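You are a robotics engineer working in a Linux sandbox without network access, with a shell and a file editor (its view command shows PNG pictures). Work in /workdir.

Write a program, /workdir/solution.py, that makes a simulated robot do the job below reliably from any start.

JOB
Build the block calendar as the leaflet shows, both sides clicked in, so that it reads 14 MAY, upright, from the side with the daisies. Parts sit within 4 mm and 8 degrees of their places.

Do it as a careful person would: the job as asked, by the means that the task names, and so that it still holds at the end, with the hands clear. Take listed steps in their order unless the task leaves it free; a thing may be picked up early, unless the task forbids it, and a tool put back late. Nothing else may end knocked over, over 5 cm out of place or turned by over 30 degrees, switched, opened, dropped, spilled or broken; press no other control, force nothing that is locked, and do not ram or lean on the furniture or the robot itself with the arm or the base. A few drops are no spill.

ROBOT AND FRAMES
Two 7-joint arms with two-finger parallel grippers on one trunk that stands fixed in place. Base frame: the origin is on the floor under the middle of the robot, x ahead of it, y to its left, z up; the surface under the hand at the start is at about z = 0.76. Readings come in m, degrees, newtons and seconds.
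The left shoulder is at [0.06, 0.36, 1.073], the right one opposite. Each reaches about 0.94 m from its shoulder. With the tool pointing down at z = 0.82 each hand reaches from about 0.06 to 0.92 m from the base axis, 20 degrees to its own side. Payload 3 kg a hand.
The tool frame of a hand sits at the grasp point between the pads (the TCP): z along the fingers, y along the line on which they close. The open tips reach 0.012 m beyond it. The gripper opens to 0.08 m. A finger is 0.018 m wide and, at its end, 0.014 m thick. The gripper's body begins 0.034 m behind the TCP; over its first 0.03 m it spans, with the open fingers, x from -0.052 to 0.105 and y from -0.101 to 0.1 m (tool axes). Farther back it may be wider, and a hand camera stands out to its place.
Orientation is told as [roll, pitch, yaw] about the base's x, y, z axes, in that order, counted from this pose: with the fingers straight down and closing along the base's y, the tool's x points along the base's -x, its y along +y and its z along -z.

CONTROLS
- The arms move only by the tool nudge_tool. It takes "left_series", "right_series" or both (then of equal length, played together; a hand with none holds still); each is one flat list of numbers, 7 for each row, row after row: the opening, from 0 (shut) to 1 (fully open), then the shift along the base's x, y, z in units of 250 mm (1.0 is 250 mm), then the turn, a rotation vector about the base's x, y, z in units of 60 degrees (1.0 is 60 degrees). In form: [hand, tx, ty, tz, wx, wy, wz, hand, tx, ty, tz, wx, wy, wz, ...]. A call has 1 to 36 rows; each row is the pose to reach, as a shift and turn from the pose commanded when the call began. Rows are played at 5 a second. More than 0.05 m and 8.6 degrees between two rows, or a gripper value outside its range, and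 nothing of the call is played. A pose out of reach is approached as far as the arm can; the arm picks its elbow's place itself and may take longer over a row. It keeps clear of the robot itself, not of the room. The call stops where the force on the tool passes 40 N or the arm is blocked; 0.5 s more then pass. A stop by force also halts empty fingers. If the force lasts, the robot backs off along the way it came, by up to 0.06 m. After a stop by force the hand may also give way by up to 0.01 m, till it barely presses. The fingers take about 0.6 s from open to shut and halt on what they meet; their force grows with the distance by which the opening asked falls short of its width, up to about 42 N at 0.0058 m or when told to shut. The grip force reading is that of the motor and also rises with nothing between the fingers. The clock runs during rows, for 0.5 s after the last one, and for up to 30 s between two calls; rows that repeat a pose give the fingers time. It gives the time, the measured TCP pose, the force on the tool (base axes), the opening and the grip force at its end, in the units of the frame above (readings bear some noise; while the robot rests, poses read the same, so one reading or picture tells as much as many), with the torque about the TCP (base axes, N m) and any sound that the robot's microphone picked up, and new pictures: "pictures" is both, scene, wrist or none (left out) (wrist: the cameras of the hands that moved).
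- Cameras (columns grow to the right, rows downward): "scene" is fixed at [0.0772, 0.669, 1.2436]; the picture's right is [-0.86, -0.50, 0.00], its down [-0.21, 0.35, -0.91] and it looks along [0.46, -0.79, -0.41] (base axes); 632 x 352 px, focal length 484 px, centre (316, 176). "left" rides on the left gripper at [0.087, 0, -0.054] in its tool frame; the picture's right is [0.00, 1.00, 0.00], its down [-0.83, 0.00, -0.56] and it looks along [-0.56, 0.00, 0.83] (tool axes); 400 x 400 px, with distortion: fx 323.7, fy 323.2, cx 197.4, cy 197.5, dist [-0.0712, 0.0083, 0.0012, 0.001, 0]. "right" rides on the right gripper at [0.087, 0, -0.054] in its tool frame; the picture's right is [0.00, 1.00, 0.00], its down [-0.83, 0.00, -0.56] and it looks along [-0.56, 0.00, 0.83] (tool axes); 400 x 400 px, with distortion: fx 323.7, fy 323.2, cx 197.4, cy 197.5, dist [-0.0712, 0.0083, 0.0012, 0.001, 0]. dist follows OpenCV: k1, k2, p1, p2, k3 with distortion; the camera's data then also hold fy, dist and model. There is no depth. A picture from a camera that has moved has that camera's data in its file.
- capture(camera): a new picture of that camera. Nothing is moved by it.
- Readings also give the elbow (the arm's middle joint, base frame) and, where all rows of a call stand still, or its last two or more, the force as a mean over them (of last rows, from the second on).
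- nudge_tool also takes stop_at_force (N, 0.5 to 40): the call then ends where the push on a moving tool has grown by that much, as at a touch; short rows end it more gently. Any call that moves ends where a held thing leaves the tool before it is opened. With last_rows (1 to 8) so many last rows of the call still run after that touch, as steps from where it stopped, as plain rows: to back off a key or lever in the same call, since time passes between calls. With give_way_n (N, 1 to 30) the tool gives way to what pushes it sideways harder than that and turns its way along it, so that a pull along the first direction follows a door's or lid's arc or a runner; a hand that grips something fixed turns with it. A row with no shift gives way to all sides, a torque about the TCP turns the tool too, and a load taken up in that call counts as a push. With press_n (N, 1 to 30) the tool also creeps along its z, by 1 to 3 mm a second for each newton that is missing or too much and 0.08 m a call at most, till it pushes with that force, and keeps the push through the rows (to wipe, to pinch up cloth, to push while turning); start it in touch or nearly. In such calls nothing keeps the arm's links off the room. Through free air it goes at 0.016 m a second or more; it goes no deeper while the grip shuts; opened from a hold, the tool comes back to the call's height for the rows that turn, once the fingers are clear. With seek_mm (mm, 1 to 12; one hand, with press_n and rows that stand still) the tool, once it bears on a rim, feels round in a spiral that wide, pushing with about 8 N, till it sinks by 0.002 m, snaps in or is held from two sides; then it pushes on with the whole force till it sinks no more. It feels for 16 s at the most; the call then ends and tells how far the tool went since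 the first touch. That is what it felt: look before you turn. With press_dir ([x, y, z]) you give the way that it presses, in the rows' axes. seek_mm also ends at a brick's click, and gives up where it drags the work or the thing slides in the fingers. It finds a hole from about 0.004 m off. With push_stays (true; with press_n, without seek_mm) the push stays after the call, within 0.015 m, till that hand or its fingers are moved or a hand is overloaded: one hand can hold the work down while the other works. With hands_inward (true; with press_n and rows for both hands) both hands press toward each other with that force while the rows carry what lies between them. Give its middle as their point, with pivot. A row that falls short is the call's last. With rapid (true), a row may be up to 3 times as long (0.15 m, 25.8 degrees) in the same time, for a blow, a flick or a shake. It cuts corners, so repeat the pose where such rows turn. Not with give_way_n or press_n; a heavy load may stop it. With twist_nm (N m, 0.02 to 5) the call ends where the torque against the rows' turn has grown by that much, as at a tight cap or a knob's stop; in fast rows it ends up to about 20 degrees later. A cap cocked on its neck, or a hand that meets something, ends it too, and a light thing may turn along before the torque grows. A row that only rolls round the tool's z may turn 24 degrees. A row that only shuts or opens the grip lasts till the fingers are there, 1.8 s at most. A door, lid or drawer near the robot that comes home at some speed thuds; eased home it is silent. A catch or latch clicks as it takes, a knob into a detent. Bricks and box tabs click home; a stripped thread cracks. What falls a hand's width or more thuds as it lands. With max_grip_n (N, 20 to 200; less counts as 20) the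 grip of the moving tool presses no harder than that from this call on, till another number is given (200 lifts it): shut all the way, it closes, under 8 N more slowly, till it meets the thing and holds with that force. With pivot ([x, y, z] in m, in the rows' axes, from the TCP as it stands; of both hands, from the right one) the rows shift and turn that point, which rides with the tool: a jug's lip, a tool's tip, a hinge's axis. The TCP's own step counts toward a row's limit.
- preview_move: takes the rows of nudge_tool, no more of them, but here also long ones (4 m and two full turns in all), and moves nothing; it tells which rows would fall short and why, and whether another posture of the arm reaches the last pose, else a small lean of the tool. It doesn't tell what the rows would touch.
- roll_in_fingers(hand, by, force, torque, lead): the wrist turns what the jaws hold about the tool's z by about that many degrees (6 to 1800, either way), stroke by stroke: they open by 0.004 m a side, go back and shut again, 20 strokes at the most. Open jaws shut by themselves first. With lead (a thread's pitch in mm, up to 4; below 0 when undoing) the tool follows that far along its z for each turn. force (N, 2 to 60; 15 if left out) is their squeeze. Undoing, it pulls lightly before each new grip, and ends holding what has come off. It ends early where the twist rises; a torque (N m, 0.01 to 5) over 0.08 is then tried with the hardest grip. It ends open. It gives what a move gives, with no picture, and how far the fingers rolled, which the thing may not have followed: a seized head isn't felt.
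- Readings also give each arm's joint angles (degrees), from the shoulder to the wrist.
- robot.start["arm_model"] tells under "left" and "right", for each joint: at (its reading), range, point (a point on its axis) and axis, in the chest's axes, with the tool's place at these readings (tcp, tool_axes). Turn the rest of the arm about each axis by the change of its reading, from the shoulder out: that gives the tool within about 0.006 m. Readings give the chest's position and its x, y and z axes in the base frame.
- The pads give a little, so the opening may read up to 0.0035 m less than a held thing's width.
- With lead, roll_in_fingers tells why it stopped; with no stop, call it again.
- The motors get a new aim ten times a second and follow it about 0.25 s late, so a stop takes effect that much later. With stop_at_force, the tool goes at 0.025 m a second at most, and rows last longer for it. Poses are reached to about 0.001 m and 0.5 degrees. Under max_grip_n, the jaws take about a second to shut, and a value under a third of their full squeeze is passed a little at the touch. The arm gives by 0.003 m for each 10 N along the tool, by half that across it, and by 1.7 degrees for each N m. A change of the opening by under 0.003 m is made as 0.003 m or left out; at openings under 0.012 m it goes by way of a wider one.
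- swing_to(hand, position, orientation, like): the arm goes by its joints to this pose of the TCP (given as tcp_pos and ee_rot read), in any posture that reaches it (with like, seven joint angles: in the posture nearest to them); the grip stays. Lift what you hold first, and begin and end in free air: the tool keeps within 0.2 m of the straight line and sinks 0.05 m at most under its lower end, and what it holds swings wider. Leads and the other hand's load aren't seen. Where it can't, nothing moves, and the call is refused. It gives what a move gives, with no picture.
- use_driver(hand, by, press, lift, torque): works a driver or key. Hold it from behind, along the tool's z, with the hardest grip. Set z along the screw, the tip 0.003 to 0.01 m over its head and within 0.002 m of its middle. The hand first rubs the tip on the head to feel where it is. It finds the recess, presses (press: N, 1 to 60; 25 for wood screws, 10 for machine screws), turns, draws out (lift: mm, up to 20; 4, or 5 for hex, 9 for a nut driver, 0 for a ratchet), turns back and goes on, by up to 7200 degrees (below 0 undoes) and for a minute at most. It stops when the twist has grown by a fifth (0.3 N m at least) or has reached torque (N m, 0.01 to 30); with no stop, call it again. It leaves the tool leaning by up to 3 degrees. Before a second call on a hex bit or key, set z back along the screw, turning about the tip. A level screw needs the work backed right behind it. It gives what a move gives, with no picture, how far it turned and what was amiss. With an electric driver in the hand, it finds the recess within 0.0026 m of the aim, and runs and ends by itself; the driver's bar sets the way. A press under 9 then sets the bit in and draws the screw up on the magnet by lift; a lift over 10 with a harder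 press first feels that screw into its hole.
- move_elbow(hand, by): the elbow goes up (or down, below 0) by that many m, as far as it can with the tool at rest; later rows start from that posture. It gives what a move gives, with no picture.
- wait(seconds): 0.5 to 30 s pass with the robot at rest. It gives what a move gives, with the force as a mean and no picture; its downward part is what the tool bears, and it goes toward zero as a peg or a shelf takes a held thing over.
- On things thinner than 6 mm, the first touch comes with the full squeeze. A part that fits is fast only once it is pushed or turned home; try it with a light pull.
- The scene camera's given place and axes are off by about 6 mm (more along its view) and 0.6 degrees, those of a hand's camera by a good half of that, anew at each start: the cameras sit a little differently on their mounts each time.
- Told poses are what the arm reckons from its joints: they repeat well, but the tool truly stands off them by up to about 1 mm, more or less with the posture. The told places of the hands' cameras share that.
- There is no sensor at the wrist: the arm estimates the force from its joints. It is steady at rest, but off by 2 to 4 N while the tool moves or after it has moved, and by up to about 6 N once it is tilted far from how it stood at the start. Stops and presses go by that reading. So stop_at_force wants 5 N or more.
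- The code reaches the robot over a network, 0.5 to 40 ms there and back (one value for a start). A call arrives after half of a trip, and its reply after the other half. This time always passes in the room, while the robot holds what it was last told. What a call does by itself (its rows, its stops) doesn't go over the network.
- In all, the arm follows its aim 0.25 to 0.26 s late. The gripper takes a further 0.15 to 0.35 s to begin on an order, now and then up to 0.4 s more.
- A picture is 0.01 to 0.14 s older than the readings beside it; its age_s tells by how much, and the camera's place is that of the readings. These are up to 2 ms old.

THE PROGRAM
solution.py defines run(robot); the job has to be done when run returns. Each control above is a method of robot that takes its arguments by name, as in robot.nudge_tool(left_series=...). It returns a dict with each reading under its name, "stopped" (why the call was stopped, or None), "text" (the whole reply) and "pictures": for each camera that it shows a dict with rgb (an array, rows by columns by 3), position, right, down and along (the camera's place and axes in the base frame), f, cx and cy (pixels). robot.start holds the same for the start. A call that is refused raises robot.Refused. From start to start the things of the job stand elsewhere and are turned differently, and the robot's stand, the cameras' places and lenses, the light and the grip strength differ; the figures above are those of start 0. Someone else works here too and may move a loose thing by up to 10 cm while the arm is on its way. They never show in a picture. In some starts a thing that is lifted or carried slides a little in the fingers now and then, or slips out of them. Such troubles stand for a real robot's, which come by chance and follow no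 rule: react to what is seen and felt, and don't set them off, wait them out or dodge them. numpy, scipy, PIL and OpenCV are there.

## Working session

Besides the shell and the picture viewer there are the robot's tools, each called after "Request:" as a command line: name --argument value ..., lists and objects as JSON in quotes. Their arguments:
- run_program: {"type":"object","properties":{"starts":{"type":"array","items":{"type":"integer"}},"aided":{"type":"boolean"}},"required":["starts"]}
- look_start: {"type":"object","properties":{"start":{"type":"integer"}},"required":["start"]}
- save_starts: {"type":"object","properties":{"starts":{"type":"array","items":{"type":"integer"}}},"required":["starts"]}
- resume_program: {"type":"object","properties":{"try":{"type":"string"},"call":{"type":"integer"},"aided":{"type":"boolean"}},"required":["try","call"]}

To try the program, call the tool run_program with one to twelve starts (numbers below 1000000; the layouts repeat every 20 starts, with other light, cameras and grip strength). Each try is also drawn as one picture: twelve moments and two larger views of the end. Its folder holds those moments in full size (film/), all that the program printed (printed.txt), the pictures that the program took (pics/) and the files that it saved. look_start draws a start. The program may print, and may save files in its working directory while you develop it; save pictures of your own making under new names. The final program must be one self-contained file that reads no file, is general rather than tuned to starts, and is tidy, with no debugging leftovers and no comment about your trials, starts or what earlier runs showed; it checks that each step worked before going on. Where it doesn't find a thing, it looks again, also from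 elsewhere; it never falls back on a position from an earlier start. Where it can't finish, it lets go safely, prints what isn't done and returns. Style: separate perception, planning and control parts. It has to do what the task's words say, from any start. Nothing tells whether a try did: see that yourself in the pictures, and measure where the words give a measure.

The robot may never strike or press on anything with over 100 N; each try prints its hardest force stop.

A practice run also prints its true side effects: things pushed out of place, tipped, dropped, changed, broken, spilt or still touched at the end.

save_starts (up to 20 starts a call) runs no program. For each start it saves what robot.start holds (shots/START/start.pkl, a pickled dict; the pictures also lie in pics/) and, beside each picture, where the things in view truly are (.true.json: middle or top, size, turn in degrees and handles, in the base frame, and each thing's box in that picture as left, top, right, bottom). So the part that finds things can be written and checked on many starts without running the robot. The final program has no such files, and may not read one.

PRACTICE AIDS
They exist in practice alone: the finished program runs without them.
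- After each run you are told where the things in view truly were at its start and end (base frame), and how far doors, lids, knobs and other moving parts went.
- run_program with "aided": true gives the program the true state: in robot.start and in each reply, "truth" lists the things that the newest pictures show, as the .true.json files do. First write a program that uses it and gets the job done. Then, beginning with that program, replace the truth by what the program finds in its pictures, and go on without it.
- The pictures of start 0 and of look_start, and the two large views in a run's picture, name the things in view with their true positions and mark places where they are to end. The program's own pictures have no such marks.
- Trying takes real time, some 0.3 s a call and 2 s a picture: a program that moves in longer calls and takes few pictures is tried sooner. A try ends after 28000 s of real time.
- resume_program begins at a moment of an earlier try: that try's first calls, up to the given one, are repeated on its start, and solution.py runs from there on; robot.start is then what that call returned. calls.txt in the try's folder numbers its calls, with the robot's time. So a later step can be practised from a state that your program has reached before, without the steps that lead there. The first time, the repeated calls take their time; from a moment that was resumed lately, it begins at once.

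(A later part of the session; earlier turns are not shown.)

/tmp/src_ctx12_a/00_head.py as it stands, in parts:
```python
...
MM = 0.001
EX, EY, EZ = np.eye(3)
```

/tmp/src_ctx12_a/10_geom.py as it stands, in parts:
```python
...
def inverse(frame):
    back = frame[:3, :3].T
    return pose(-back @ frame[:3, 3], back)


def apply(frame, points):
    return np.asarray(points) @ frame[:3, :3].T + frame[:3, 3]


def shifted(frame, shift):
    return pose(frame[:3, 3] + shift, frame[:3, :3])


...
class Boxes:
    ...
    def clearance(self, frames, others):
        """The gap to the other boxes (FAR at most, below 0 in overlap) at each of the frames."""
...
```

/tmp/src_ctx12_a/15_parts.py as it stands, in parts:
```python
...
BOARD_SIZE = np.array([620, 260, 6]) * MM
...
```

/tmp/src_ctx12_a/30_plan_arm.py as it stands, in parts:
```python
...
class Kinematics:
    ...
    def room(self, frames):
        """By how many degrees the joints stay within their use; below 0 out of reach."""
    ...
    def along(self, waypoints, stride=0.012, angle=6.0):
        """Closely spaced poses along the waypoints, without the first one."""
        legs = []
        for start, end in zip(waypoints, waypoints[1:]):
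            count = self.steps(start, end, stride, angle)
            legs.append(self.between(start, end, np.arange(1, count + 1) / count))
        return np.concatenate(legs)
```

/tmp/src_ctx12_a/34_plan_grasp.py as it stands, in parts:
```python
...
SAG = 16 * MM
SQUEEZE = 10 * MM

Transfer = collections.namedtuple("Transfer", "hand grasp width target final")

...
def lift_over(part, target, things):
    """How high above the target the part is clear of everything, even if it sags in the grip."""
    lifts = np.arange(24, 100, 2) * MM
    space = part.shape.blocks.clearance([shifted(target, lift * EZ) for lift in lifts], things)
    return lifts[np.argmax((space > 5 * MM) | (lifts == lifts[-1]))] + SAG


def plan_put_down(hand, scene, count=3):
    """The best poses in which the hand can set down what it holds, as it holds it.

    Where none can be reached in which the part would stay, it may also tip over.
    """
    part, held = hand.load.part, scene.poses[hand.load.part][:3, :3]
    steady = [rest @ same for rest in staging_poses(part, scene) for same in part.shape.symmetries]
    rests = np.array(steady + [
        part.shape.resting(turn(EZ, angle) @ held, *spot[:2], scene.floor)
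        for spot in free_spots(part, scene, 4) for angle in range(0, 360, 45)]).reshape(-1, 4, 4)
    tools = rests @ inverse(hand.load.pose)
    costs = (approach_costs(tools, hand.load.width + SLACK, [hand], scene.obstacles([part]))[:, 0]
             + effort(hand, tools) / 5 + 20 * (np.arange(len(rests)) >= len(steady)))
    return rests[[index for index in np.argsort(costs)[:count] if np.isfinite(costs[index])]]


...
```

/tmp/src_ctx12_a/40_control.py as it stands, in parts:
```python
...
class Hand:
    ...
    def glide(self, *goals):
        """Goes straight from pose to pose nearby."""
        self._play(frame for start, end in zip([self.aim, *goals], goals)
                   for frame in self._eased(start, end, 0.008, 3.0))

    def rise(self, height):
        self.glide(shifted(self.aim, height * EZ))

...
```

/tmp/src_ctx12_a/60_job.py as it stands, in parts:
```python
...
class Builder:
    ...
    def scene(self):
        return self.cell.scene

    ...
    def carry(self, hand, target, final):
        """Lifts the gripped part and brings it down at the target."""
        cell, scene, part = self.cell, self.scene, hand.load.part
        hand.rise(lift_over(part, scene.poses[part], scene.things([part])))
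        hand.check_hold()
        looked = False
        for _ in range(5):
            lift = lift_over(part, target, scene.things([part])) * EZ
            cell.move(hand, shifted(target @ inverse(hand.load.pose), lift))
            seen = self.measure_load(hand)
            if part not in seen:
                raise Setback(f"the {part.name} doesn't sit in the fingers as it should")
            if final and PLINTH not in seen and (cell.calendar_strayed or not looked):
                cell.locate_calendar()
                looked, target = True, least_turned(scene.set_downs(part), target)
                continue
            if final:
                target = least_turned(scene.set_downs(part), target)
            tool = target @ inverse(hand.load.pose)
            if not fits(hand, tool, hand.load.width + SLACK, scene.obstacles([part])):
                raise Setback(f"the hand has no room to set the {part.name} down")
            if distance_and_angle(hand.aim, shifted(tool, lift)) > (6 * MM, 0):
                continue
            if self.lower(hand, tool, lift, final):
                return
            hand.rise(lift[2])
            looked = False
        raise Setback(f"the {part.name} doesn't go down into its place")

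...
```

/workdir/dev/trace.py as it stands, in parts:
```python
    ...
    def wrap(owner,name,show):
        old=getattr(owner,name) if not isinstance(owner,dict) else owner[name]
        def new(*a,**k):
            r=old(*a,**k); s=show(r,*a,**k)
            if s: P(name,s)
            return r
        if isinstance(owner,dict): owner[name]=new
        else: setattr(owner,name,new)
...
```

```bash
cd /workdir && python3 - <<'E'
s=open('src/34_plan_grasp.py').read()
s=s.replace('''SQUEEZE = 10 * MM
''','''SQUEEZE = 10 * MM
BRINK = 70 * MM
''')
s=s.replace('''def plan_put_down(''','''def way_up(hand, scene):
    """The pose to which the hand lifts what it has gripped: in from the table's edge if it can."""
    part, body = hand.load.part, hand.body()
    frame, things = scene.poses[part], scene.things([part])
    lifted = shifted(hand.aim, lift_over(part, frame, things) * EZ)
    from_edge = apply(inverse(scene.board), frame[:3, 3])[1] + BOARD_SIZE[1] / 2
    margin = min(body.clearance(hand.aim, things)[0] - 1 * MM, 6 * MM)
    for inward in np.arange(BRINK - from_edge, 5 * MM, -8 * MM):
        goal = shifted(lifted, inward * scene.board[:3, 1])
        way = hand.kinematics.along([hand.aim, goal], 4 * MM)
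        if body.clearance(way, things).min() > margin and hand.kinematics.room(goal)[0] > 0:
            return goal
    return lifted


def plan_put_down(''')
open('src/34_plan_grasp.py','w').write(s)
s=open('src/60_job.py').read()
s=s.replace("        hand.rise(lift_over(part, scene.poses[part], scene.things([part])))\n","        hand.glide(way_up(hand, scene))\n")
open('src/60_job.py','w').write(s)
E
grep -n "def along" -A12 src/30_plan_arm.py; grep -n "def clearance" -A32 src/10_geom.py; cat dev/trace.py | head -70; cat dev/mkc.sh
```

```text
118:    def along(self, waypoints, stride=0.012, angle=6.0):
119-        """Closely spaced poses along the waypoints, without the first one."""
120-        legs = []
121-        for start, end in zip(waypoints, waypoints[1:]):
122-            count = self.steps(start, end, stride, angle)
123-            legs.append(self.between(start, end, np.arange(1, count + 1) / count))
124-        return np.concatenate(legs)
139:    def clearance(self, frames, others):
140-        """The gap to the other boxes (FAR at most, below 0 in overlap) at each of the frames."""
141-        frames = np.asarray(frames).reshape(-1, 4, 4)
142-        if len(frames) > self.BATCH:
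143-            return np.concatenate([self.clearance(frames[at:at + self.BATCH], others)
144-                                   for at in range(0, len(frames), self.BATCH)])
145-        gaps = np.full(len(frames), self.FAR)
146-        if not len(frames) or not len(self.centres) or not len(others.centres):
147-            return gaps
148-        centres = self.centres @ frames[:, :3, :3].transpose(0, 2, 1) + frames[:, None, :3, 3]
149-        apart = others.distances(centres.reshape(-1, 3)).reshape(*centres.shape[:2], -1)
150-        radii = np.linalg.norm(self.halves, axis=1)[:, None]
151-        at, own, other = np.nonzero(apart - radii < self.FAR / 2)
152-        back = (frames[at, :3, :3] @ self.axes[own]).transpose(0, 2, 1)
153-        relative = back @ others.axes[other]
154-        offset = back @ (others.centres[other] - centres[at, own])[..., None]
155-        theirs = relative.transpose(0, 2, 1)
156-        crossed = np.cross(np.eye(3)[None, :, None], theirs[:, None]).reshape(-1, 9, 3)
157-        lines = np.concatenate([np.broadcast_to(np.eye(3), theirs.shape), theirs, crossed], 1)
158-        lengths = np.linalg.norm(lines, axis=2)
159-        split = (np.abs(lines @ offset) - np.abs(lines) @ self.halves[own][..., None]
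160-                 - np.abs(lines @ relative) @ others.halves[other][..., None])[..., 0]
161-        split = np.where(lengths > 0.02, split / np.maximum(lengths, 0.02), -1.0)
162-        np.minimum.at(gaps, at, split.max(1))
163-        return gaps
164-
165-
166-class Shape:
167-    """A rigid shape, given in millimetres.
168-
169-    blocks: boxes that make up its outside; the first one is where it is gripped
170-    edges: what a camera can see of it (the blocks' edges if left out)
171-    solids: boxes that make it up with its slots left open
_run=run
def _f(tw): return ' '.join('%.1f'%v for v in np.r_[tw[:3]*1000,np.degrees(tw[3:])])
def run(robot):
    replay=type(robot).__name__=='Replay'
    if not replay: robot=LogRobot(robot)
    out=open('trace.txt' if not replay else '/tmp/trace.txt','w')
    import builtins
    def P(*a): builtins.print('[%d %.0fs]'%(robot.n,robot.t),*a,file=out,flush=True)
    globals()['TRACE']=P
    import builtins
    def pr(*a):
        P('>>',*a)
        if 'is in its place' not in a[0] and 'Trying' not in a[0]: builtins.print('[%d]'%robot.n,*a)
    globals()['print']=pr
    def wrap(owner,name,show):
        old=getattr(owner,name) if not isinstance(owner,dict) else owner[name]
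        def new(*a,**k):
            r=old(*a,**k); s=show(r,*a,**k)
            if s: P(name,s)
            return r
        if isinstance(owner,dict): owner[name]=new
        else: setattr(owner,name,new)
    g=globals(); S=lambda s:'s%.2f c%.2f v%.2f n%.0f'%(s.support,s.colour,s.in_view,s.length)
    wrap(g,'track',lambda r,p,guess,*a: r.in_view>.3 and (p is g.get('WANTED') or r.in_view>.8 and r.merit<.6) and '%s %s d %s'%(p.name,S(r),_f(twist_between(guess,r.pose))))
    wrap(g,'search_calendar',lambda r,pic,sc:'%s d %s'%(S(r),_f(twist_between(sc.poses[PLINTH],r.pose))))
    wrap(g,'search_gift_box',lambda r,pics,sc:'%s at %s'%(S(r),r.pose is not None and (r.pose[:3,3].round(4),heading(r.pose[:,0]))))
    wrap(g,'track_calendar',lambda r,guess,pics,sc,*a: r.in_view>.3 and not a and '%s d %s'%(S(r),_f(twist_between(sc.poses[PLINTH],r.pose))))
    wrap(g,'track_load',lambda r,p,guess,pic,sc:'%s %s d(tool) %s'%(p.name,S(r),_f(twist_between(inverse(pic.tool)@guess,inverse(pic.tool)@r.pose))))
    wrap(g,'search',lambda r,p,*a: r.merit>.25 and '%s %s dbt%.2f at %s'%(p.name,S(r),r.doubt,r.pose[:3,3].round(3)))
    wrap(g,'search_tumbled',lambda r,p,guess,pics,sc:'%s %s dbt%.2f n=%d at %s tilt %.0f d %s'%(p.name,S(r),r.doubt,len(pics),r.pose[:3,3].round(3),tilt(r.pose),_f(twist_between(guess,least_turned(r.pose@p.shape.symmetries,guess)))))
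    wrap(Hand,'unwind',lambda r,h:'%s q %s'%(h.name,h.reply[h.name+'_joint angles']))
    wrap(Cell,'hunt',lambda r,c,p:'%s lead %s'%(p.name,c.scene.poses[p][:3,3].round(3)))
    wrap(g,'read_marks',lambda r,p,f,*a:'%s lead %.2f turned %.0f'%(p.name,r[1],distance_and_angle(f,r[0])[1]))
    wrap(g,'read_ends',lambda r,p,f,*a:'%s lead %.2f turned %.0f'%(p.name,r[1],distance_and_angle(f,r[0])[1]))
    wrap(Mount,'calibrate',lambda r,m,*a:'%s %s'%(r is not None,_f(twist_between(np.eye(4),m.correction))))
    wrap(Builder,'sits',lambda r,b,p,*a:'%s %s off %s'%(p.name,r,_f(b.scene.misplacement(p))))
    wrap(Hand,'feel',lambda r,h,*a,**k:'%s %s z %.4f err %s F %s %s'%(h.name,r,h.tool[2,3],_f(twist_between(a[-1],h.tool)),h.reply[h.name+'_force'],h.reply.get('heard','')))
    wrap(Hand,'seek',lambda r,h,*a,**k:'%s %s z %.4f F %s %s %s'%(a,k,h.tool[2,3],h.reply[h.name+'_force'],h.reply.get('heard',''),(h.reply['stopped'] or '')[:90]))
    wrap(Hand,'_call',lambda r,h,fr,**k:(not r) and 'press_n' not in k and 'was asked' not in str(h.reply['stopped']) and '%s %s | %s q %s'%(h.name,(h.reply['stopped'] or 'short')[:110],_f(twist_between(fr[-1],h.tool)),h.reply[h.name+'_joint angles']))
    wrap(Hand,'set_gap',lambda r,h,gap: (gap==0 or h.reply[h.name+'_grasp_force']>15) and '%s %.1f %.0fN q %s'%(h.name,h.gap*1000,h.reply[h.name+'_grasp_force'],np.round(h.reply[h.name+'_joint angles'])))
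    oldo=Cell.observe
    snaps=open('scenes.pkl' if not replay else '/tmp/scenes.pkl','wb')
    def observe(c,pics,wanted=None):
        sc=c.scene; _pickle.dump((robot.n,sc.board,{p.name:f for p,f in sc.poses.items()},[p.name for p in sc.built],[p.name for p in sc.read],[h.mount.correction for h in c.hands],sc.gift_box,[h.load and (h.load.part.name,h.load.pose,h.load.width) for h in c.hands]),snaps); snaps.flush()
        g['WANTED']=wanted; return oldo(c,pics,wanted)
    Cell.observe=observe
    wrap(Builder,'looks_wrong',lambda r,b,p,pics: '%s %s %s'%(p.name,r,[round(mark_evidence(p.shape,b.scene.poses[p],m,q,view_blockers(b.scene,[p])),2) for m in p.marks[:1] for q in pics]))
    oldp=Builder.push
    def push(b,part,plan):
        P('PUSH',part.name,plan.hand.name,'gap %.0f'%(plan.gap*1000),plan.start[:3,3].round(3),'tilt %.0f'%np.degrees(np.arccos(-plan.start[2,2])),((plan.end-plan.start)[:3,3]*1000).round(0)); return oldp(b,part,plan)
    Builder.push=push
    old=Builder.transfer
    def transfer(b,part,options):
        if options:
            t=options[0]; d=lambda T:'%s yaw %.0f tilt %.0f'%(T[:3,3].round(3),np.degrees(tool_yaw(T)),np.degrees(np.arccos(-T[2,2])))
            P('TRANSFER',part.name,t.hand.name,'w%.0f'%(t.width*1000),(t.grasp[:3,3]*1000).round(0),d(b.scene.poses[part]@t.grasp),'->',d(t.target@t.grasp),t.final)
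        return old(b,part,options)
    Builder.transfer=transfer
    oldi=Builder.__init__
    def init(b,r): oldi(b,r); g['BUILDER']=b
    Builder.__init__=init
    _run(robot)
cd /workdir; echo "CHAOS_P=${1:-0.5}; CHAOS_SEED=${2:-0}" > /tmp/chaos_cfg.py; python3 dev/build.py dev/logrobot.py dev/trace.py /tmp/chaos_cfg.py dev/chaos.py; python3 -c "import ast;ast.parse(open('/workdir/solution.py').read())"
```

```bash
cd /workdir && python3 - <<'E'
s=open('src/34_plan_grasp.py').read()
s=s.replace("margin = min(body.clearance(hand.aim, things)[0] - 1 * MM, 6 * MM)","margin = np.clip(body.clearance(hand.aim, things)[0] - 1 * MM, 1 * MM, 6 * MM)")
open('src/34_plan_grasp.py','w').write(s)
s=open('dev/trace.py').read()
s=s.replace("    wrap(Hand,'unwind'","    wrap(g,'way_up',lambda r,h,sc:'%s edge %.0f by %s'%(h.load.part.name,(apply(inverse(sc.board),sc.poses[h.load.part][:3,3])[1]+.13)*1000,((r-h.aim)[:3,3]*1000).round(0)))\n    wrap(Hand,'unwind'")
open('dev/trace.py','w').write(s)
E
sh dev/mk.sh; cat dev/sum.py | head -30
```

```text
"""sum.py GLOB: setbacks and the end state (from the truth of the last pictures)"""
import sys,glob,re,pickle,os,itertools,numpy as np
for run in sorted((r for r in glob.glob('/workdir/runs/'+sys.argv[1]) if os.path.exists(r+'/trace.txt')),key=os.path.getmtime):
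    ev=[]
    for l in open(run+'/trace.txt'):
        n=int(re.match(r'\[(\d+)',l)[1])
        if 'CHAOS' in l: ev.append((n,'*'))
        elif '>>' in l and 'is in its' not in l and 'reads 14' not in l:
            t=l.split('>> ')[1].strip().replace('Trying again: ','').replace('the ','').replace(' slipped out of fingers',' slip').rstrip('.')
            ev.append((n,t))
    txt=''
    for t,g in itertools.groupby(ev,key=lambda e:e[1]):
        g=list(g); txt+='*' if t=='*' else '%d %s%s; '%(g[0][0],t,' x%d'%len(g) if len(g)>1 else '')
    f=open(run+'/log.pkl','rb'); pickle.load(f); tr={}; last=0
    try:
        while True:
            name,n,k,rep=pickle.load(f); last=n
            if name=='capture' and isinstance(rep,dict):
                for t in rep.get('truth',[]): tr[t['name'] if 'side' not in t['name'] else (t['name'],n,t['centre'][1])]=(n,t)
    except EOFError: pass
    out=''
    if 'calendar plinth' in tr:
        n0,p=tr['calendar plinth']; yaw=p.get('turn',p.get('yaw_deg',p.get('yaw'))); a=np.radians(yaw); R=np.array([[np.cos(a),-np.sin(a),0],[np.sin(a),np.cos(a),0],[0,0,1]])
        for nm,pl in (('yellow month bar',(0,-4.3,8.25)),('pink date cube',(-19.4,8,33.5)),('blue date cube',(19.4,8,33.5)),('calendar roof',(0,8,62))):
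            if nm in tr:
                n,t=tr[nm]; d=R.T@(np.array(t['centre'])-p['centre'])*1000-pl; y=t.get('turn',t.get('yaw_deg',t.get('yaw')))
                per=180 if 'roof' in nm else 360; dy=(y-yaw+per/2)%per-per/2
                out+=' %s %.1f/%.0f%s'%(nm.split()[0][:4],np.linalg.norm(d),dy,'' if n>last-8 else '(old)')
    print(os.path.basename(run),last,'|',out,'|',txt)
```

Request:
run_program --starts '[244,246,242,252,253,254]' --aided true

```text
start 244: the program ran to its end; ended at 584 s after 278 calls; force stops 0; side effects: none; picture: runs/058_start244/film.png
truly, at the start (base frame, m): green month bar middle [0.584, -0.325, 0.772], turned -84.0 degrees; orange month bar middle [0.587, -0.207, 0.772], turned -85.0 degrees; yellow month bar middle [0.728, -0.276, 0.772], turned 50.0 degrees; pink date cube middle [0.697, 0.14, 0.785], turned 149.0 degrees; blue date cube middle [0.604, 0.252, 0.785], turned -42.0 degrees; calendar roof middle [0.62, -0.09, 0.771], turned -90.0 degrees; calendar side middle [0.765, 0.183, 0.809], turned -90.0 degrees; calendar side middle [0.765, 0.137, 0.809], turned -90.0 degrees; teal work board middle [0.695, -0.04, 0.77], turned -90.0 degrees; box lid middle [0.92, -0.41, 0.857], turned -90.0 degrees; calendar plinth middle [0.727, -0.04, 0.78], turned -90.0 degrees; gift box middle [0.92, -0.41, 0.808], turned -90.0 degrees; blue card offcut middle [0.96, -0.271, 0.76], turned -28.0 degrees
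truly, at the end (base frame, m): yellow month bar middle [0.727, -0.041, 0.788], turned -90.0 degrees; pink date cube middle [0.739, -0.022, 0.813], turned -90.0 degrees; blue date cube middle [0.739, -0.061, 0.813], turned -89.0 degrees; calendar roof middle [0.739, -0.042, 0.842], turned -90.0 degrees; calendar side middle [0.738, 0.002, 0.811], turned -90.0 degrees; calendar side middle [0.739, -0.084, 0.811], turned -89.0 degrees
truly, parts that move: lemon print bag clip lever turns from 0 (shut) to 20 (open) degrees: -0 at the start, -0 to -0 on the way, -0 at the end; top right drawer cabinet drawer slides from 0 (shut) to 315 (open) mm: 0 at the start, 0 to 0 on the way, 0 at the end; second right drawer cabinet drawer slides from 0 (shut) to 315 (open) mm: 0 at the start, 0 to 0 on the way, 0 at the end; third right drawer cabinet drawer slides from 0 (shut) to 315 (open) mm: 0 at the start, 0 to 0 on the way, 0 at the end; grey floral bag clip lever turns from 0 (shut) to 20 (open) degrees: -0 at the start, -0 to -0 on the way, -0 at the end
[277] The calendar is built and reads 14 MAY.

start 246: the program ran to its end; ended at 552 s after 275 calls; force stops 0; side effects: none; picture: runs/058_start246/film.png
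truly, at the start (base frame, m): green month bar middle [0.546, -0.272, 0.772], turned 71.0 degrees; orange month bar middle [0.616, -0.282, 0.772], turned -40.0 degrees; yellow month bar middle [0.62, -0.18, 0.772], turned -40.0 degrees; pink date cube middle [0.48, -0.217, 0.785], turned 91.0 degrees; blue date cube middle [0.481, 0.231, 0.785], turned 0.0 degrees; calendar roof middle [0.519, -0.006, 0.771], turned -114.0 degrees; calendar side middle [0.665, 0.183, 0.809], turned -90.0 degrees; calendar side middle [0.665, 0.137, 0.809], turned -90.0 degrees; calendar plinth middle [0.627, -0.04, 0.78], turned -90.0 degrees; teal work board middle [0.595, -0.04, 0.77], turned -90.0 degrees; box lid middle [0.82, -0.41, 0.857], turned -90.0 degrees; calendar leaflet middle [0.826, -0.041, 0.893], turned -90.0 degrees
truly, at the end (base frame, m): yellow month bar middle [0.627, -0.042, 0.788], turned -90.0 degrees; pink date cube middle [0.639, -0.022, 0.813], turned -90.0 degrees; blue date cube middle [0.64, -0.061, 0.813], turned -90.0 degrees; calendar roof middle [0.639, -0.042, 0.842], turned -90.0 degrees; calendar side middle [0.639, 0.001, 0.811], turned -90.0 degrees; calendar side middle [0.639, -0.085, 0.811], turned -91.0 degrees
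truly, parts that move: lemon print bag clip lever turns from 0 (shut) to 20 (open) degrees: -0 at the start, -0 to -0 on the way, -0 at the end; top right drawer cabinet drawer slides from 0 (shut) to 315 (open) mm: 0 at the start, 0 to 0 on the way, 0 at the end; biscuit clip lever turns from 0 (shut) to 16 (open) degrees: -0 at the start, -0 to -0 on the way, -0 at the end; crystal pen top turns from 0 (shut) to 180 (open) degrees: -0 at the start, -0 to -0 on the way, -0 at the end; second right drawer cabinet drawer slides from 0 (shut) to 315 (open) mm: 0 at the start, 0 to 0 on the way, 0 at the end; third right drawer cabinet drawer slides from 0 (shut) to 315 (open) mm: 0 at the start, 0 to 0 on the way, 0 at the end; embosser lever turns from -22 (shut) to 2 (open) degrees: -22 at the start, -22 to -22 on the way, -22 at the end
[274] The calendar is built and reads 14 MAY.

start 242: the program ran to its end; ended at 563 s after 274 calls; force stops 0; side effects: none; picture: runs/058_start242/film.png
truly, at the start (base frame, m): green month bar middle [0.749, -0.284, 0.772], turned 83.0 degrees; orange month bar middle [0.573, -0.041, 0.772], turned -29.0 degrees; yellow month bar middle [0.572, -0.196, 0.772], turned 115.0 degrees; pink date cube middle [0.632, -0.149, 0.785], turned 95.0 degrees; blue date cube middle [0.596, 0.227, 0.785], turned -105.0 degrees; calendar roof middle [0.581, -0.336, 0.771], turned -2.0 degrees; calendar side middle [0.715, 0.183, 0.809], turned -90.0 degrees; calendar side middle [0.715, 0.137, 0.809], turned -90.0 degrees; teal work board middle [0.645, -0.04, 0.77], turned -90.0 degrees; calendar plinth middle [0.677, -0.04, 0.78], turned -90.0 degrees; long marker cap middle [0.871, 0.282, 0.775], turned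 83.0 degrees; lemon print bag clip lever middle [0.878, 0.382, 0.781], turned to -0.0 degrees (shut 0.0, open 20.0); lilac crystal pen middle [0.905, 0.298, 0.774], turned 85.0 degrees; lemon print bag clip middle [0.88, 0.383, 0.775], turned -69.0 degrees; grey floral bag clip lever middle [0.87, 0.418, 0.781], turned to -0.0 degrees (shut 0.0, open 20.0); white pencil middle [0.925, 0.287, 0.774], turned 83.0 degrees
truly, at the end (base frame, m): yellow month bar middle [0.678, -0.043, 0.788], turned -90.0 degrees; pink date cube middle [0.69, -0.023, 0.813], turned -90.0 degrees; blue date cube middle [0.69, -0.062, 0.813], turned -89.0 degrees; calendar roof middle [0.69, -0.043, 0.842], turned 90.0 degrees; calendar side middle [0.689, 0.001, 0.811], turned -90.0 degrees; calendar side middle [0.69, -0.085, 0.811], turned -90.0 degrees
truly, parts that move: lemon print bag clip lever turns from 0 (shut) to 20 (open) degrees: -0 at the start, -0 to -0 on the way, -0 at the end; grey floral bag clip lever turns from 0 (shut) to 20 (open) degrees: -0 at the start, -0 to -0 on the way, -0 at the end; top right drawer cabinet drawer slides from 0 (shut) to 315 (open) mm: 0 at the start, 0 to 0 on the way, 0 at the end; embosser lever turns from -22 (shut) to 2 (open) degrees: -22 at the start, -22 to -22 on the way, -22 at the end; second right drawer cabinet drawer slides from 0 (shut) to 315 (open) mm: 0 at the start, 0 to 0 on the way, 0 at the end; biscuit clip lever turns from 0 (shut) to 16 (open) degrees: -0 at the start, -0 to -0 on the way, -0 at the end
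[273] The calendar is built and reads 14 MAY.

start 252: the program ran to its end; ended at 595 s after 293 calls; force stops 0; side effects: none; picture: runs/058_start252/film.png
truly, at the start (base frame, m): green month bar middle [0.795, -0.183, 0.766], turned -88.0 degrees; orange month bar middle [0.56, 0.129, 0.772], turned 113.0 degrees; yellow month bar middle [0.668, -0.03, 0.772], turned -42.0 degrees; pink date cube middle [0.608, 0.367, 0.785], turned -92.0 degrees; blue date cube middle [0.703, 0.205, 0.785], turned -111.0 degrees; calendar roof middle [0.579, -0.19, 0.771], turned 98.0 degrees; calendar side middle [0.715, 0.333, 0.809], turned -90.0 degrees; calendar side middle [0.715, 0.287, 0.809], turned -90.0 degrees; teal work board middle [0.645, 0.11, 0.77], turned -90.0 degrees; calendar plinth middle [0.677, 0.11, 0.78], turned -90.0 degrees; calendar leaflet middle [0.876, 0.109, 0.893], turned -90.0 degrees; box lid middle [0.87, -0.26, 0.857], turned -90.0 degrees; lilac crystal pen middle [0.905, 0.448, 0.774], turned 85.0 degrees; white pencil middle [0.925, 0.437, 0.774], turned 83.0 degrees; lemon print bag clip lever middle [0.878, 0.532, 0.781], turned to -0.0 degrees (shut 0.0, open 20.0); gift box middle [0.87, -0.26, 0.808], turned -90.0 degrees
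truly, at the end (base frame, m): yellow month bar middle [0.677, 0.11, 0.788], turned -90.0 degrees; pink date cube middle [0.689, 0.13, 0.813], turned -90.0 degrees; blue date cube middle [0.69, 0.092, 0.813], turned -90.0 degrees; calendar roof middle [0.689, 0.111, 0.842], turned 90.0 degrees; calendar side middle [0.689, 0.154, 0.811], turned -90.0 degrees; calendar side middle [0.689, 0.068, 0.811], turned -90.0 degrees
truly, parts that move: lemon print bag clip lever turns from 0 (shut) to 20 (open) degrees: -0 at the start, -0 to -0 on the way, -0 at the end; top right drawer cabinet drawer slides from 0 (shut) to 315 (open) mm: 0 at the start, 0 to 0 on the way, 0 at the end; biscuit clip lever turns from 0 (shut) to 16 (open) degrees: -0 at the start, -0 to -0 on the way, -0 at the end; second right drawer cabinet drawer slides from 0 (shut) to 315 (open) mm: 0 at the start, 0 to 0 on the way, 0 at the end; embosser lever turns from -22 (shut) to 2 (open) degrees: -22 at the start, -22 to -22 on the way, -22 at the end; label maker print key slides from 0 (shut) to 2 (open) mm: -0 at the start, -0 to -0 on the way, -0 at the end; label maker delete key slides from 0 (shut) to 2 (open) mm: -0 at the start, -0 to -0 on the way, -0 at the end; crystal pen top turns from 0 (shut) to 180 (open) degrees: -0 at the start, -0 to -0 on the way, -0 at the end
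[292] The calendar is built and reads 14 MAY.

start 253: the program ran to its end; ended at 556 s after 266 calls; force stops 0; side effects: none; picture: runs/058_start253/film.png
truly, at the start (base frame, m): green month bar middle [0.63, -0.26, 0.772], turned -105.0 degrees; orange month bar middle [0.668, -0.004, 0.772], turned -13.0 degrees; yellow month bar middle [0.779, -0.228, 0.772], turned 21.0 degrees; pink date cube middle [0.633, 0.068, 0.785], turned -89.0 degrees; blue date cube middle [0.733, 0.149, 0.785], turned -89.0 degrees; calendar roof middle [0.67, -0.09, 0.771], turned -90.0 degrees; calendar side middle [0.815, 0.183, 0.809], turned -90.0 degrees; calendar side middle [0.815, 0.137, 0.809], turned -90.0 degrees; teal work board middle [0.745, -0.04, 0.77], turned -90.0 degrees; calendar plinth middle [0.777, -0.04, 0.78], turned -90.0 degrees
truly, at the end (base frame, m): yellow month bar middle [0.776, -0.04, 0.788], turned -90.0 degrees; pink date cube middle [0.788, -0.02, 0.813], turned -90.0 degrees; blue date cube middle [0.788, -0.058, 0.813], turned -90.0 degrees; calendar roof middle [0.788, -0.04, 0.842], turned -90.0 degrees; calendar side middle [0.788, 0.004, 0.811], turned -90.0 degrees; calendar side middle [0.788, -0.082, 0.811], turned -90.0 degrees
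truly, parts that move: lemon print bag clip lever turns from 0 (shut) to 20 (open) degrees: -0 at the start, -0 to -0 on the way, -0 at the end; label maker print key slides from 0 (shut) to 2 (open) mm: -0 at the start, -0 to -0 on the way, -0 at the end; top right drawer cabinet drawer slides from 0 (shut) to 315 (open) mm: 0 at the start, 0 to 0 on the way, 0 at the end; embosser lever turns from -22 (shut) to 2 (open) degrees: -22 at the start, -22 to -22 on the way, -22 at the end; grey floral bag clip lever turns from 0 (shut) to 20 (open) degrees: -0 at the start, -0 to -0 on the way, -0 at the end; biscuit clip lever turns from 0 (shut) to 16 (open) degrees: -0 at the start, -0 to -0 on the way, -0 at the end; second right drawer cabinet drawer slides from 0 (shut) to 315 (open) mm: 0 at the start, 0 to 0 on the way, 0 at the end
[265] The calendar is built and reads 14 MAY.

start 254: the program ran to its end; ended at 531 s after 253 calls; force stops 0; side effects: none; picture: runs/058_start254/film.png
truly, at the start (base frame, m): green month bar middle [0.615, -0.264, 0.772], turned 175.0 degrees; orange month bar middle [0.608, -0.145, 0.772], turned 32.0 degrees; yellow month bar middle [0.505, -0.277, 0.772], turned -140.0 degrees; pink date cube middle [0.461, 0.279, 0.785], turned 161.0 degrees; blue date cube middle [0.582, 0.12, 0.785], turned 81.0 degrees; calendar roof middle [0.478, -0.079, 0.771], turned 68.0 degrees; calendar side middle [0.615, 0.233, 0.809], turned -90.0 degrees; calendar side middle [0.615, 0.187, 0.809], turned -90.0 degrees; box lid middle [0.77, -0.36, 0.857], turned -90.0 degrees; gift box middle [0.77, -0.36, 0.808], turned -90.0 degrees; calendar leaflet middle [0.776, 0.009, 0.893], turned -90.0 degrees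; calendar plinth middle [0.577, 0.01, 0.78], turned -90.0 degrees; teal work board middle [0.545, 0.01, 0.77], turned -90.0 degrees; blue card offcut middle [0.81, -0.22, 0.76], turned -28.0 degrees; long marker cap middle [0.771, 0.332, 0.775], turned 83.0 degrees; white pencil middle [0.825, 0.337, 0.774], turned 83.0 degrees
truly, at the end (base frame, m): yellow month bar middle [0.575, 0.009, 0.788], turned -90.0 degrees; pink date cube middle [0.588, 0.028, 0.813], turned -90.0 degrees; blue date cube middle [0.587, -0.011, 0.813], turned -90.0 degrees; calendar roof middle [0.587, 0.008, 0.842], turned 90.0 degrees; calendar side middle [0.587, 0.051, 0.811], turned -90.0 degrees; calendar side middle [0.587, -0.035, 0.811], turned -90.0 degrees; box lid middle [0.77, -0.36, 0.857], turned -90.0 degrees
truly, parts that move: embosser lever turns from -22 (shut) to 2 (open) degrees: -22 at the start, -22 to -22 on the way, -22 at the end; lemon print bag clip lever turns from 0 (shut) to 20 (open) degrees: -0 at the start, -0 to -0 on the way, -0 at the end; top right drawer cabinet drawer slides from 0 (shut) to 315 (open) mm: 0 at the start, 0 to 0 on the way, 0 at the end; biscuit clip lever turns from 0 (shut) to 16 (open) degrees: -0 at the start, -0 to -0 on the way, -0 at the end; second right drawer cabinet drawer slides from 0 (shut) to 315 (open) mm: 0 at the start, 0 to 0 on the way, 0 at the end; third right drawer cabinet drawer slides from 0 (shut) to 315 (open) mm: 0 at the start, 0 to 0 on the way, 0 at the end
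[252] The calendar is built and reads 14 MAY.
```

```bash
cd /workdir && python3 dev/sum.py '058*'; grep -h "way_up\|calibrate" runs/058*/trace.txt | grep -v "by \[ 0.  0." | cut -c1-90
```

```text
058_start254 253 |  yell 1.1/0 pink 1.3/0 blue 0.6/0 cale 0.0/0 | 
058_start253 266 |  yell 1.1/0 pink 0.6/0 blue 0.6/0 cale 1.0/0 | 130 orange bar slip; 
058_start246 275 |  yell 0.4/0 pink 0.8/0 blue 1.2/0 cale 0.0/0 | 94 green bar isn't where it was; 
058_start242 274 |  yell 1.1/0 pink 0.6/0 blue 0.8/1 cale 1.0/0 | 
058_start244 278 |  yell 0.4/0 pink 0.6/0 blue 0.8/1 cale 1.0/0 | 114 green bar isn't where it was; 
058_start252 293 |  yell 1.1/0 pink 0.6/0 blue 1.2/0 cale 0.0/0 | 
[23 39s] calibrate True 0.5 1.1 -0.6 -0.4 0.0 0.2
[43 81s] calibrate True 2.7 1.7 -9.2 -0.3 0.0 0.2
[149 305s] way_up orange bar edge 48 by [ 6. -0. 40.]
[182 372s] way_up yellow bar edge 58 by [12. -0. 40.]
[23 38s] calibrate True -0.4 1.5 -13.1 -0.4 0.1 -0.2
[43 81s] calibrate True 0.2 -1.1 -0.8 -0.1 -0.1 0.4
[101 220s] way_up green bar edge 19 by [51.  0. 40.]
[139 295s] way_up orange bar edge 22 by [48.  0. 40.]
[189 399s] way_up yellow bar edge 50 by [20.  0. 40.]
[244 514s] way_up blue cube edge 39 by [31.  0. 40.]
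[265 559s] way_up roof edge 55 by [15.  0. 40.]
[23 39s] calibrate True -2.6 -1.9 -4.0 -0.3 0.0 0.2
[43 82s] calibrate True -5.0 1.4 -1.0 -0.0 -0.1 -0.1
[222 449s] way_up pink cube edge 15 by [55. -0. 40.]
[242 490s] way_up blue cube edge 15 by [55. -0. 40.]
[262 527s] way_up roof edge 53 by [ 9. -0. 40.]
[23 40s] calibrate True 0.6 -1.3 -5.9 -0.4 -0.3 0.1
[43 82s] calibrate True -2.0 1.4 -2.4 -0.2 -0.3 0.1
[135 289s] way_up green bar edge 49 by [21. -0. 40.]
[280 568s] way_up roof edge 64 by [ 6. -0. 40.]
[23 37s] calibrate True -0.5 -0.1 -3.0 -0.1 0.2 -0.3
[43 78s] calibrate True 1.1 -1.7 2.3 -0.2 -0.1 0.9
[95 204s] way_up green bar edge 15 by [55.  0. 40.]
[127 269s] way_up orange bar edge 53 by [17.  0. 40.]
[211 442s] way_up pink cube edge 19 by [51.  0. 40.]
[253 531s] way_up roof edge 55 by [15.  0. 40.]
[23 40s] calibrate True 0.8 -1.1 1.2 -0.1 -0.3 0.2
[43 83s] calibrate True -3.8 4.1 0.6 -0.3 -0.1 0.0
[197 412s] way_up pink cube edge 45 by [25. -0. 40.]
```

```bash
cd /workdir && cat > /tmp/t4.py <<'E'
import pickle,glob,collections
cnt=collections.Counter(); ex=[]
for run in sorted(glob.glob('/workdir/runs/0[345]*/log.pkl')):
    f=open(run,'rb'); pickle.load(f)
    try:
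        while True:
            name,n,k,rep=pickle.load(f)
            if isinstance(rep,dict) and name=='nudge_tool':
                s=k.get('stop_at_force'); h=str(rep.get('heard'))
                if 'snap' in h or s in (27,36):
                    cnt[s,'snap' in h]+=1
                    if s==36: ex.append((run[14:26],n,'snap' in h))
    except Exception: pass
print(cnt); print(ex)
E
python3 /tmp/t4.py
```

```text
Counter({(27, True): 212, (27, False): 9, (12, True): 7, (36, False): 7, (7.0, True): 2, (5, True): 1})
[('041_start62/', 113, False), ('041_start62/', 120, False), ('041_start62/', 127, False), ('041_start62/', 134, False), ('041_start62/', 154, False), ('043_start62/', 10, False), ('057_start244', 130, False)]
```

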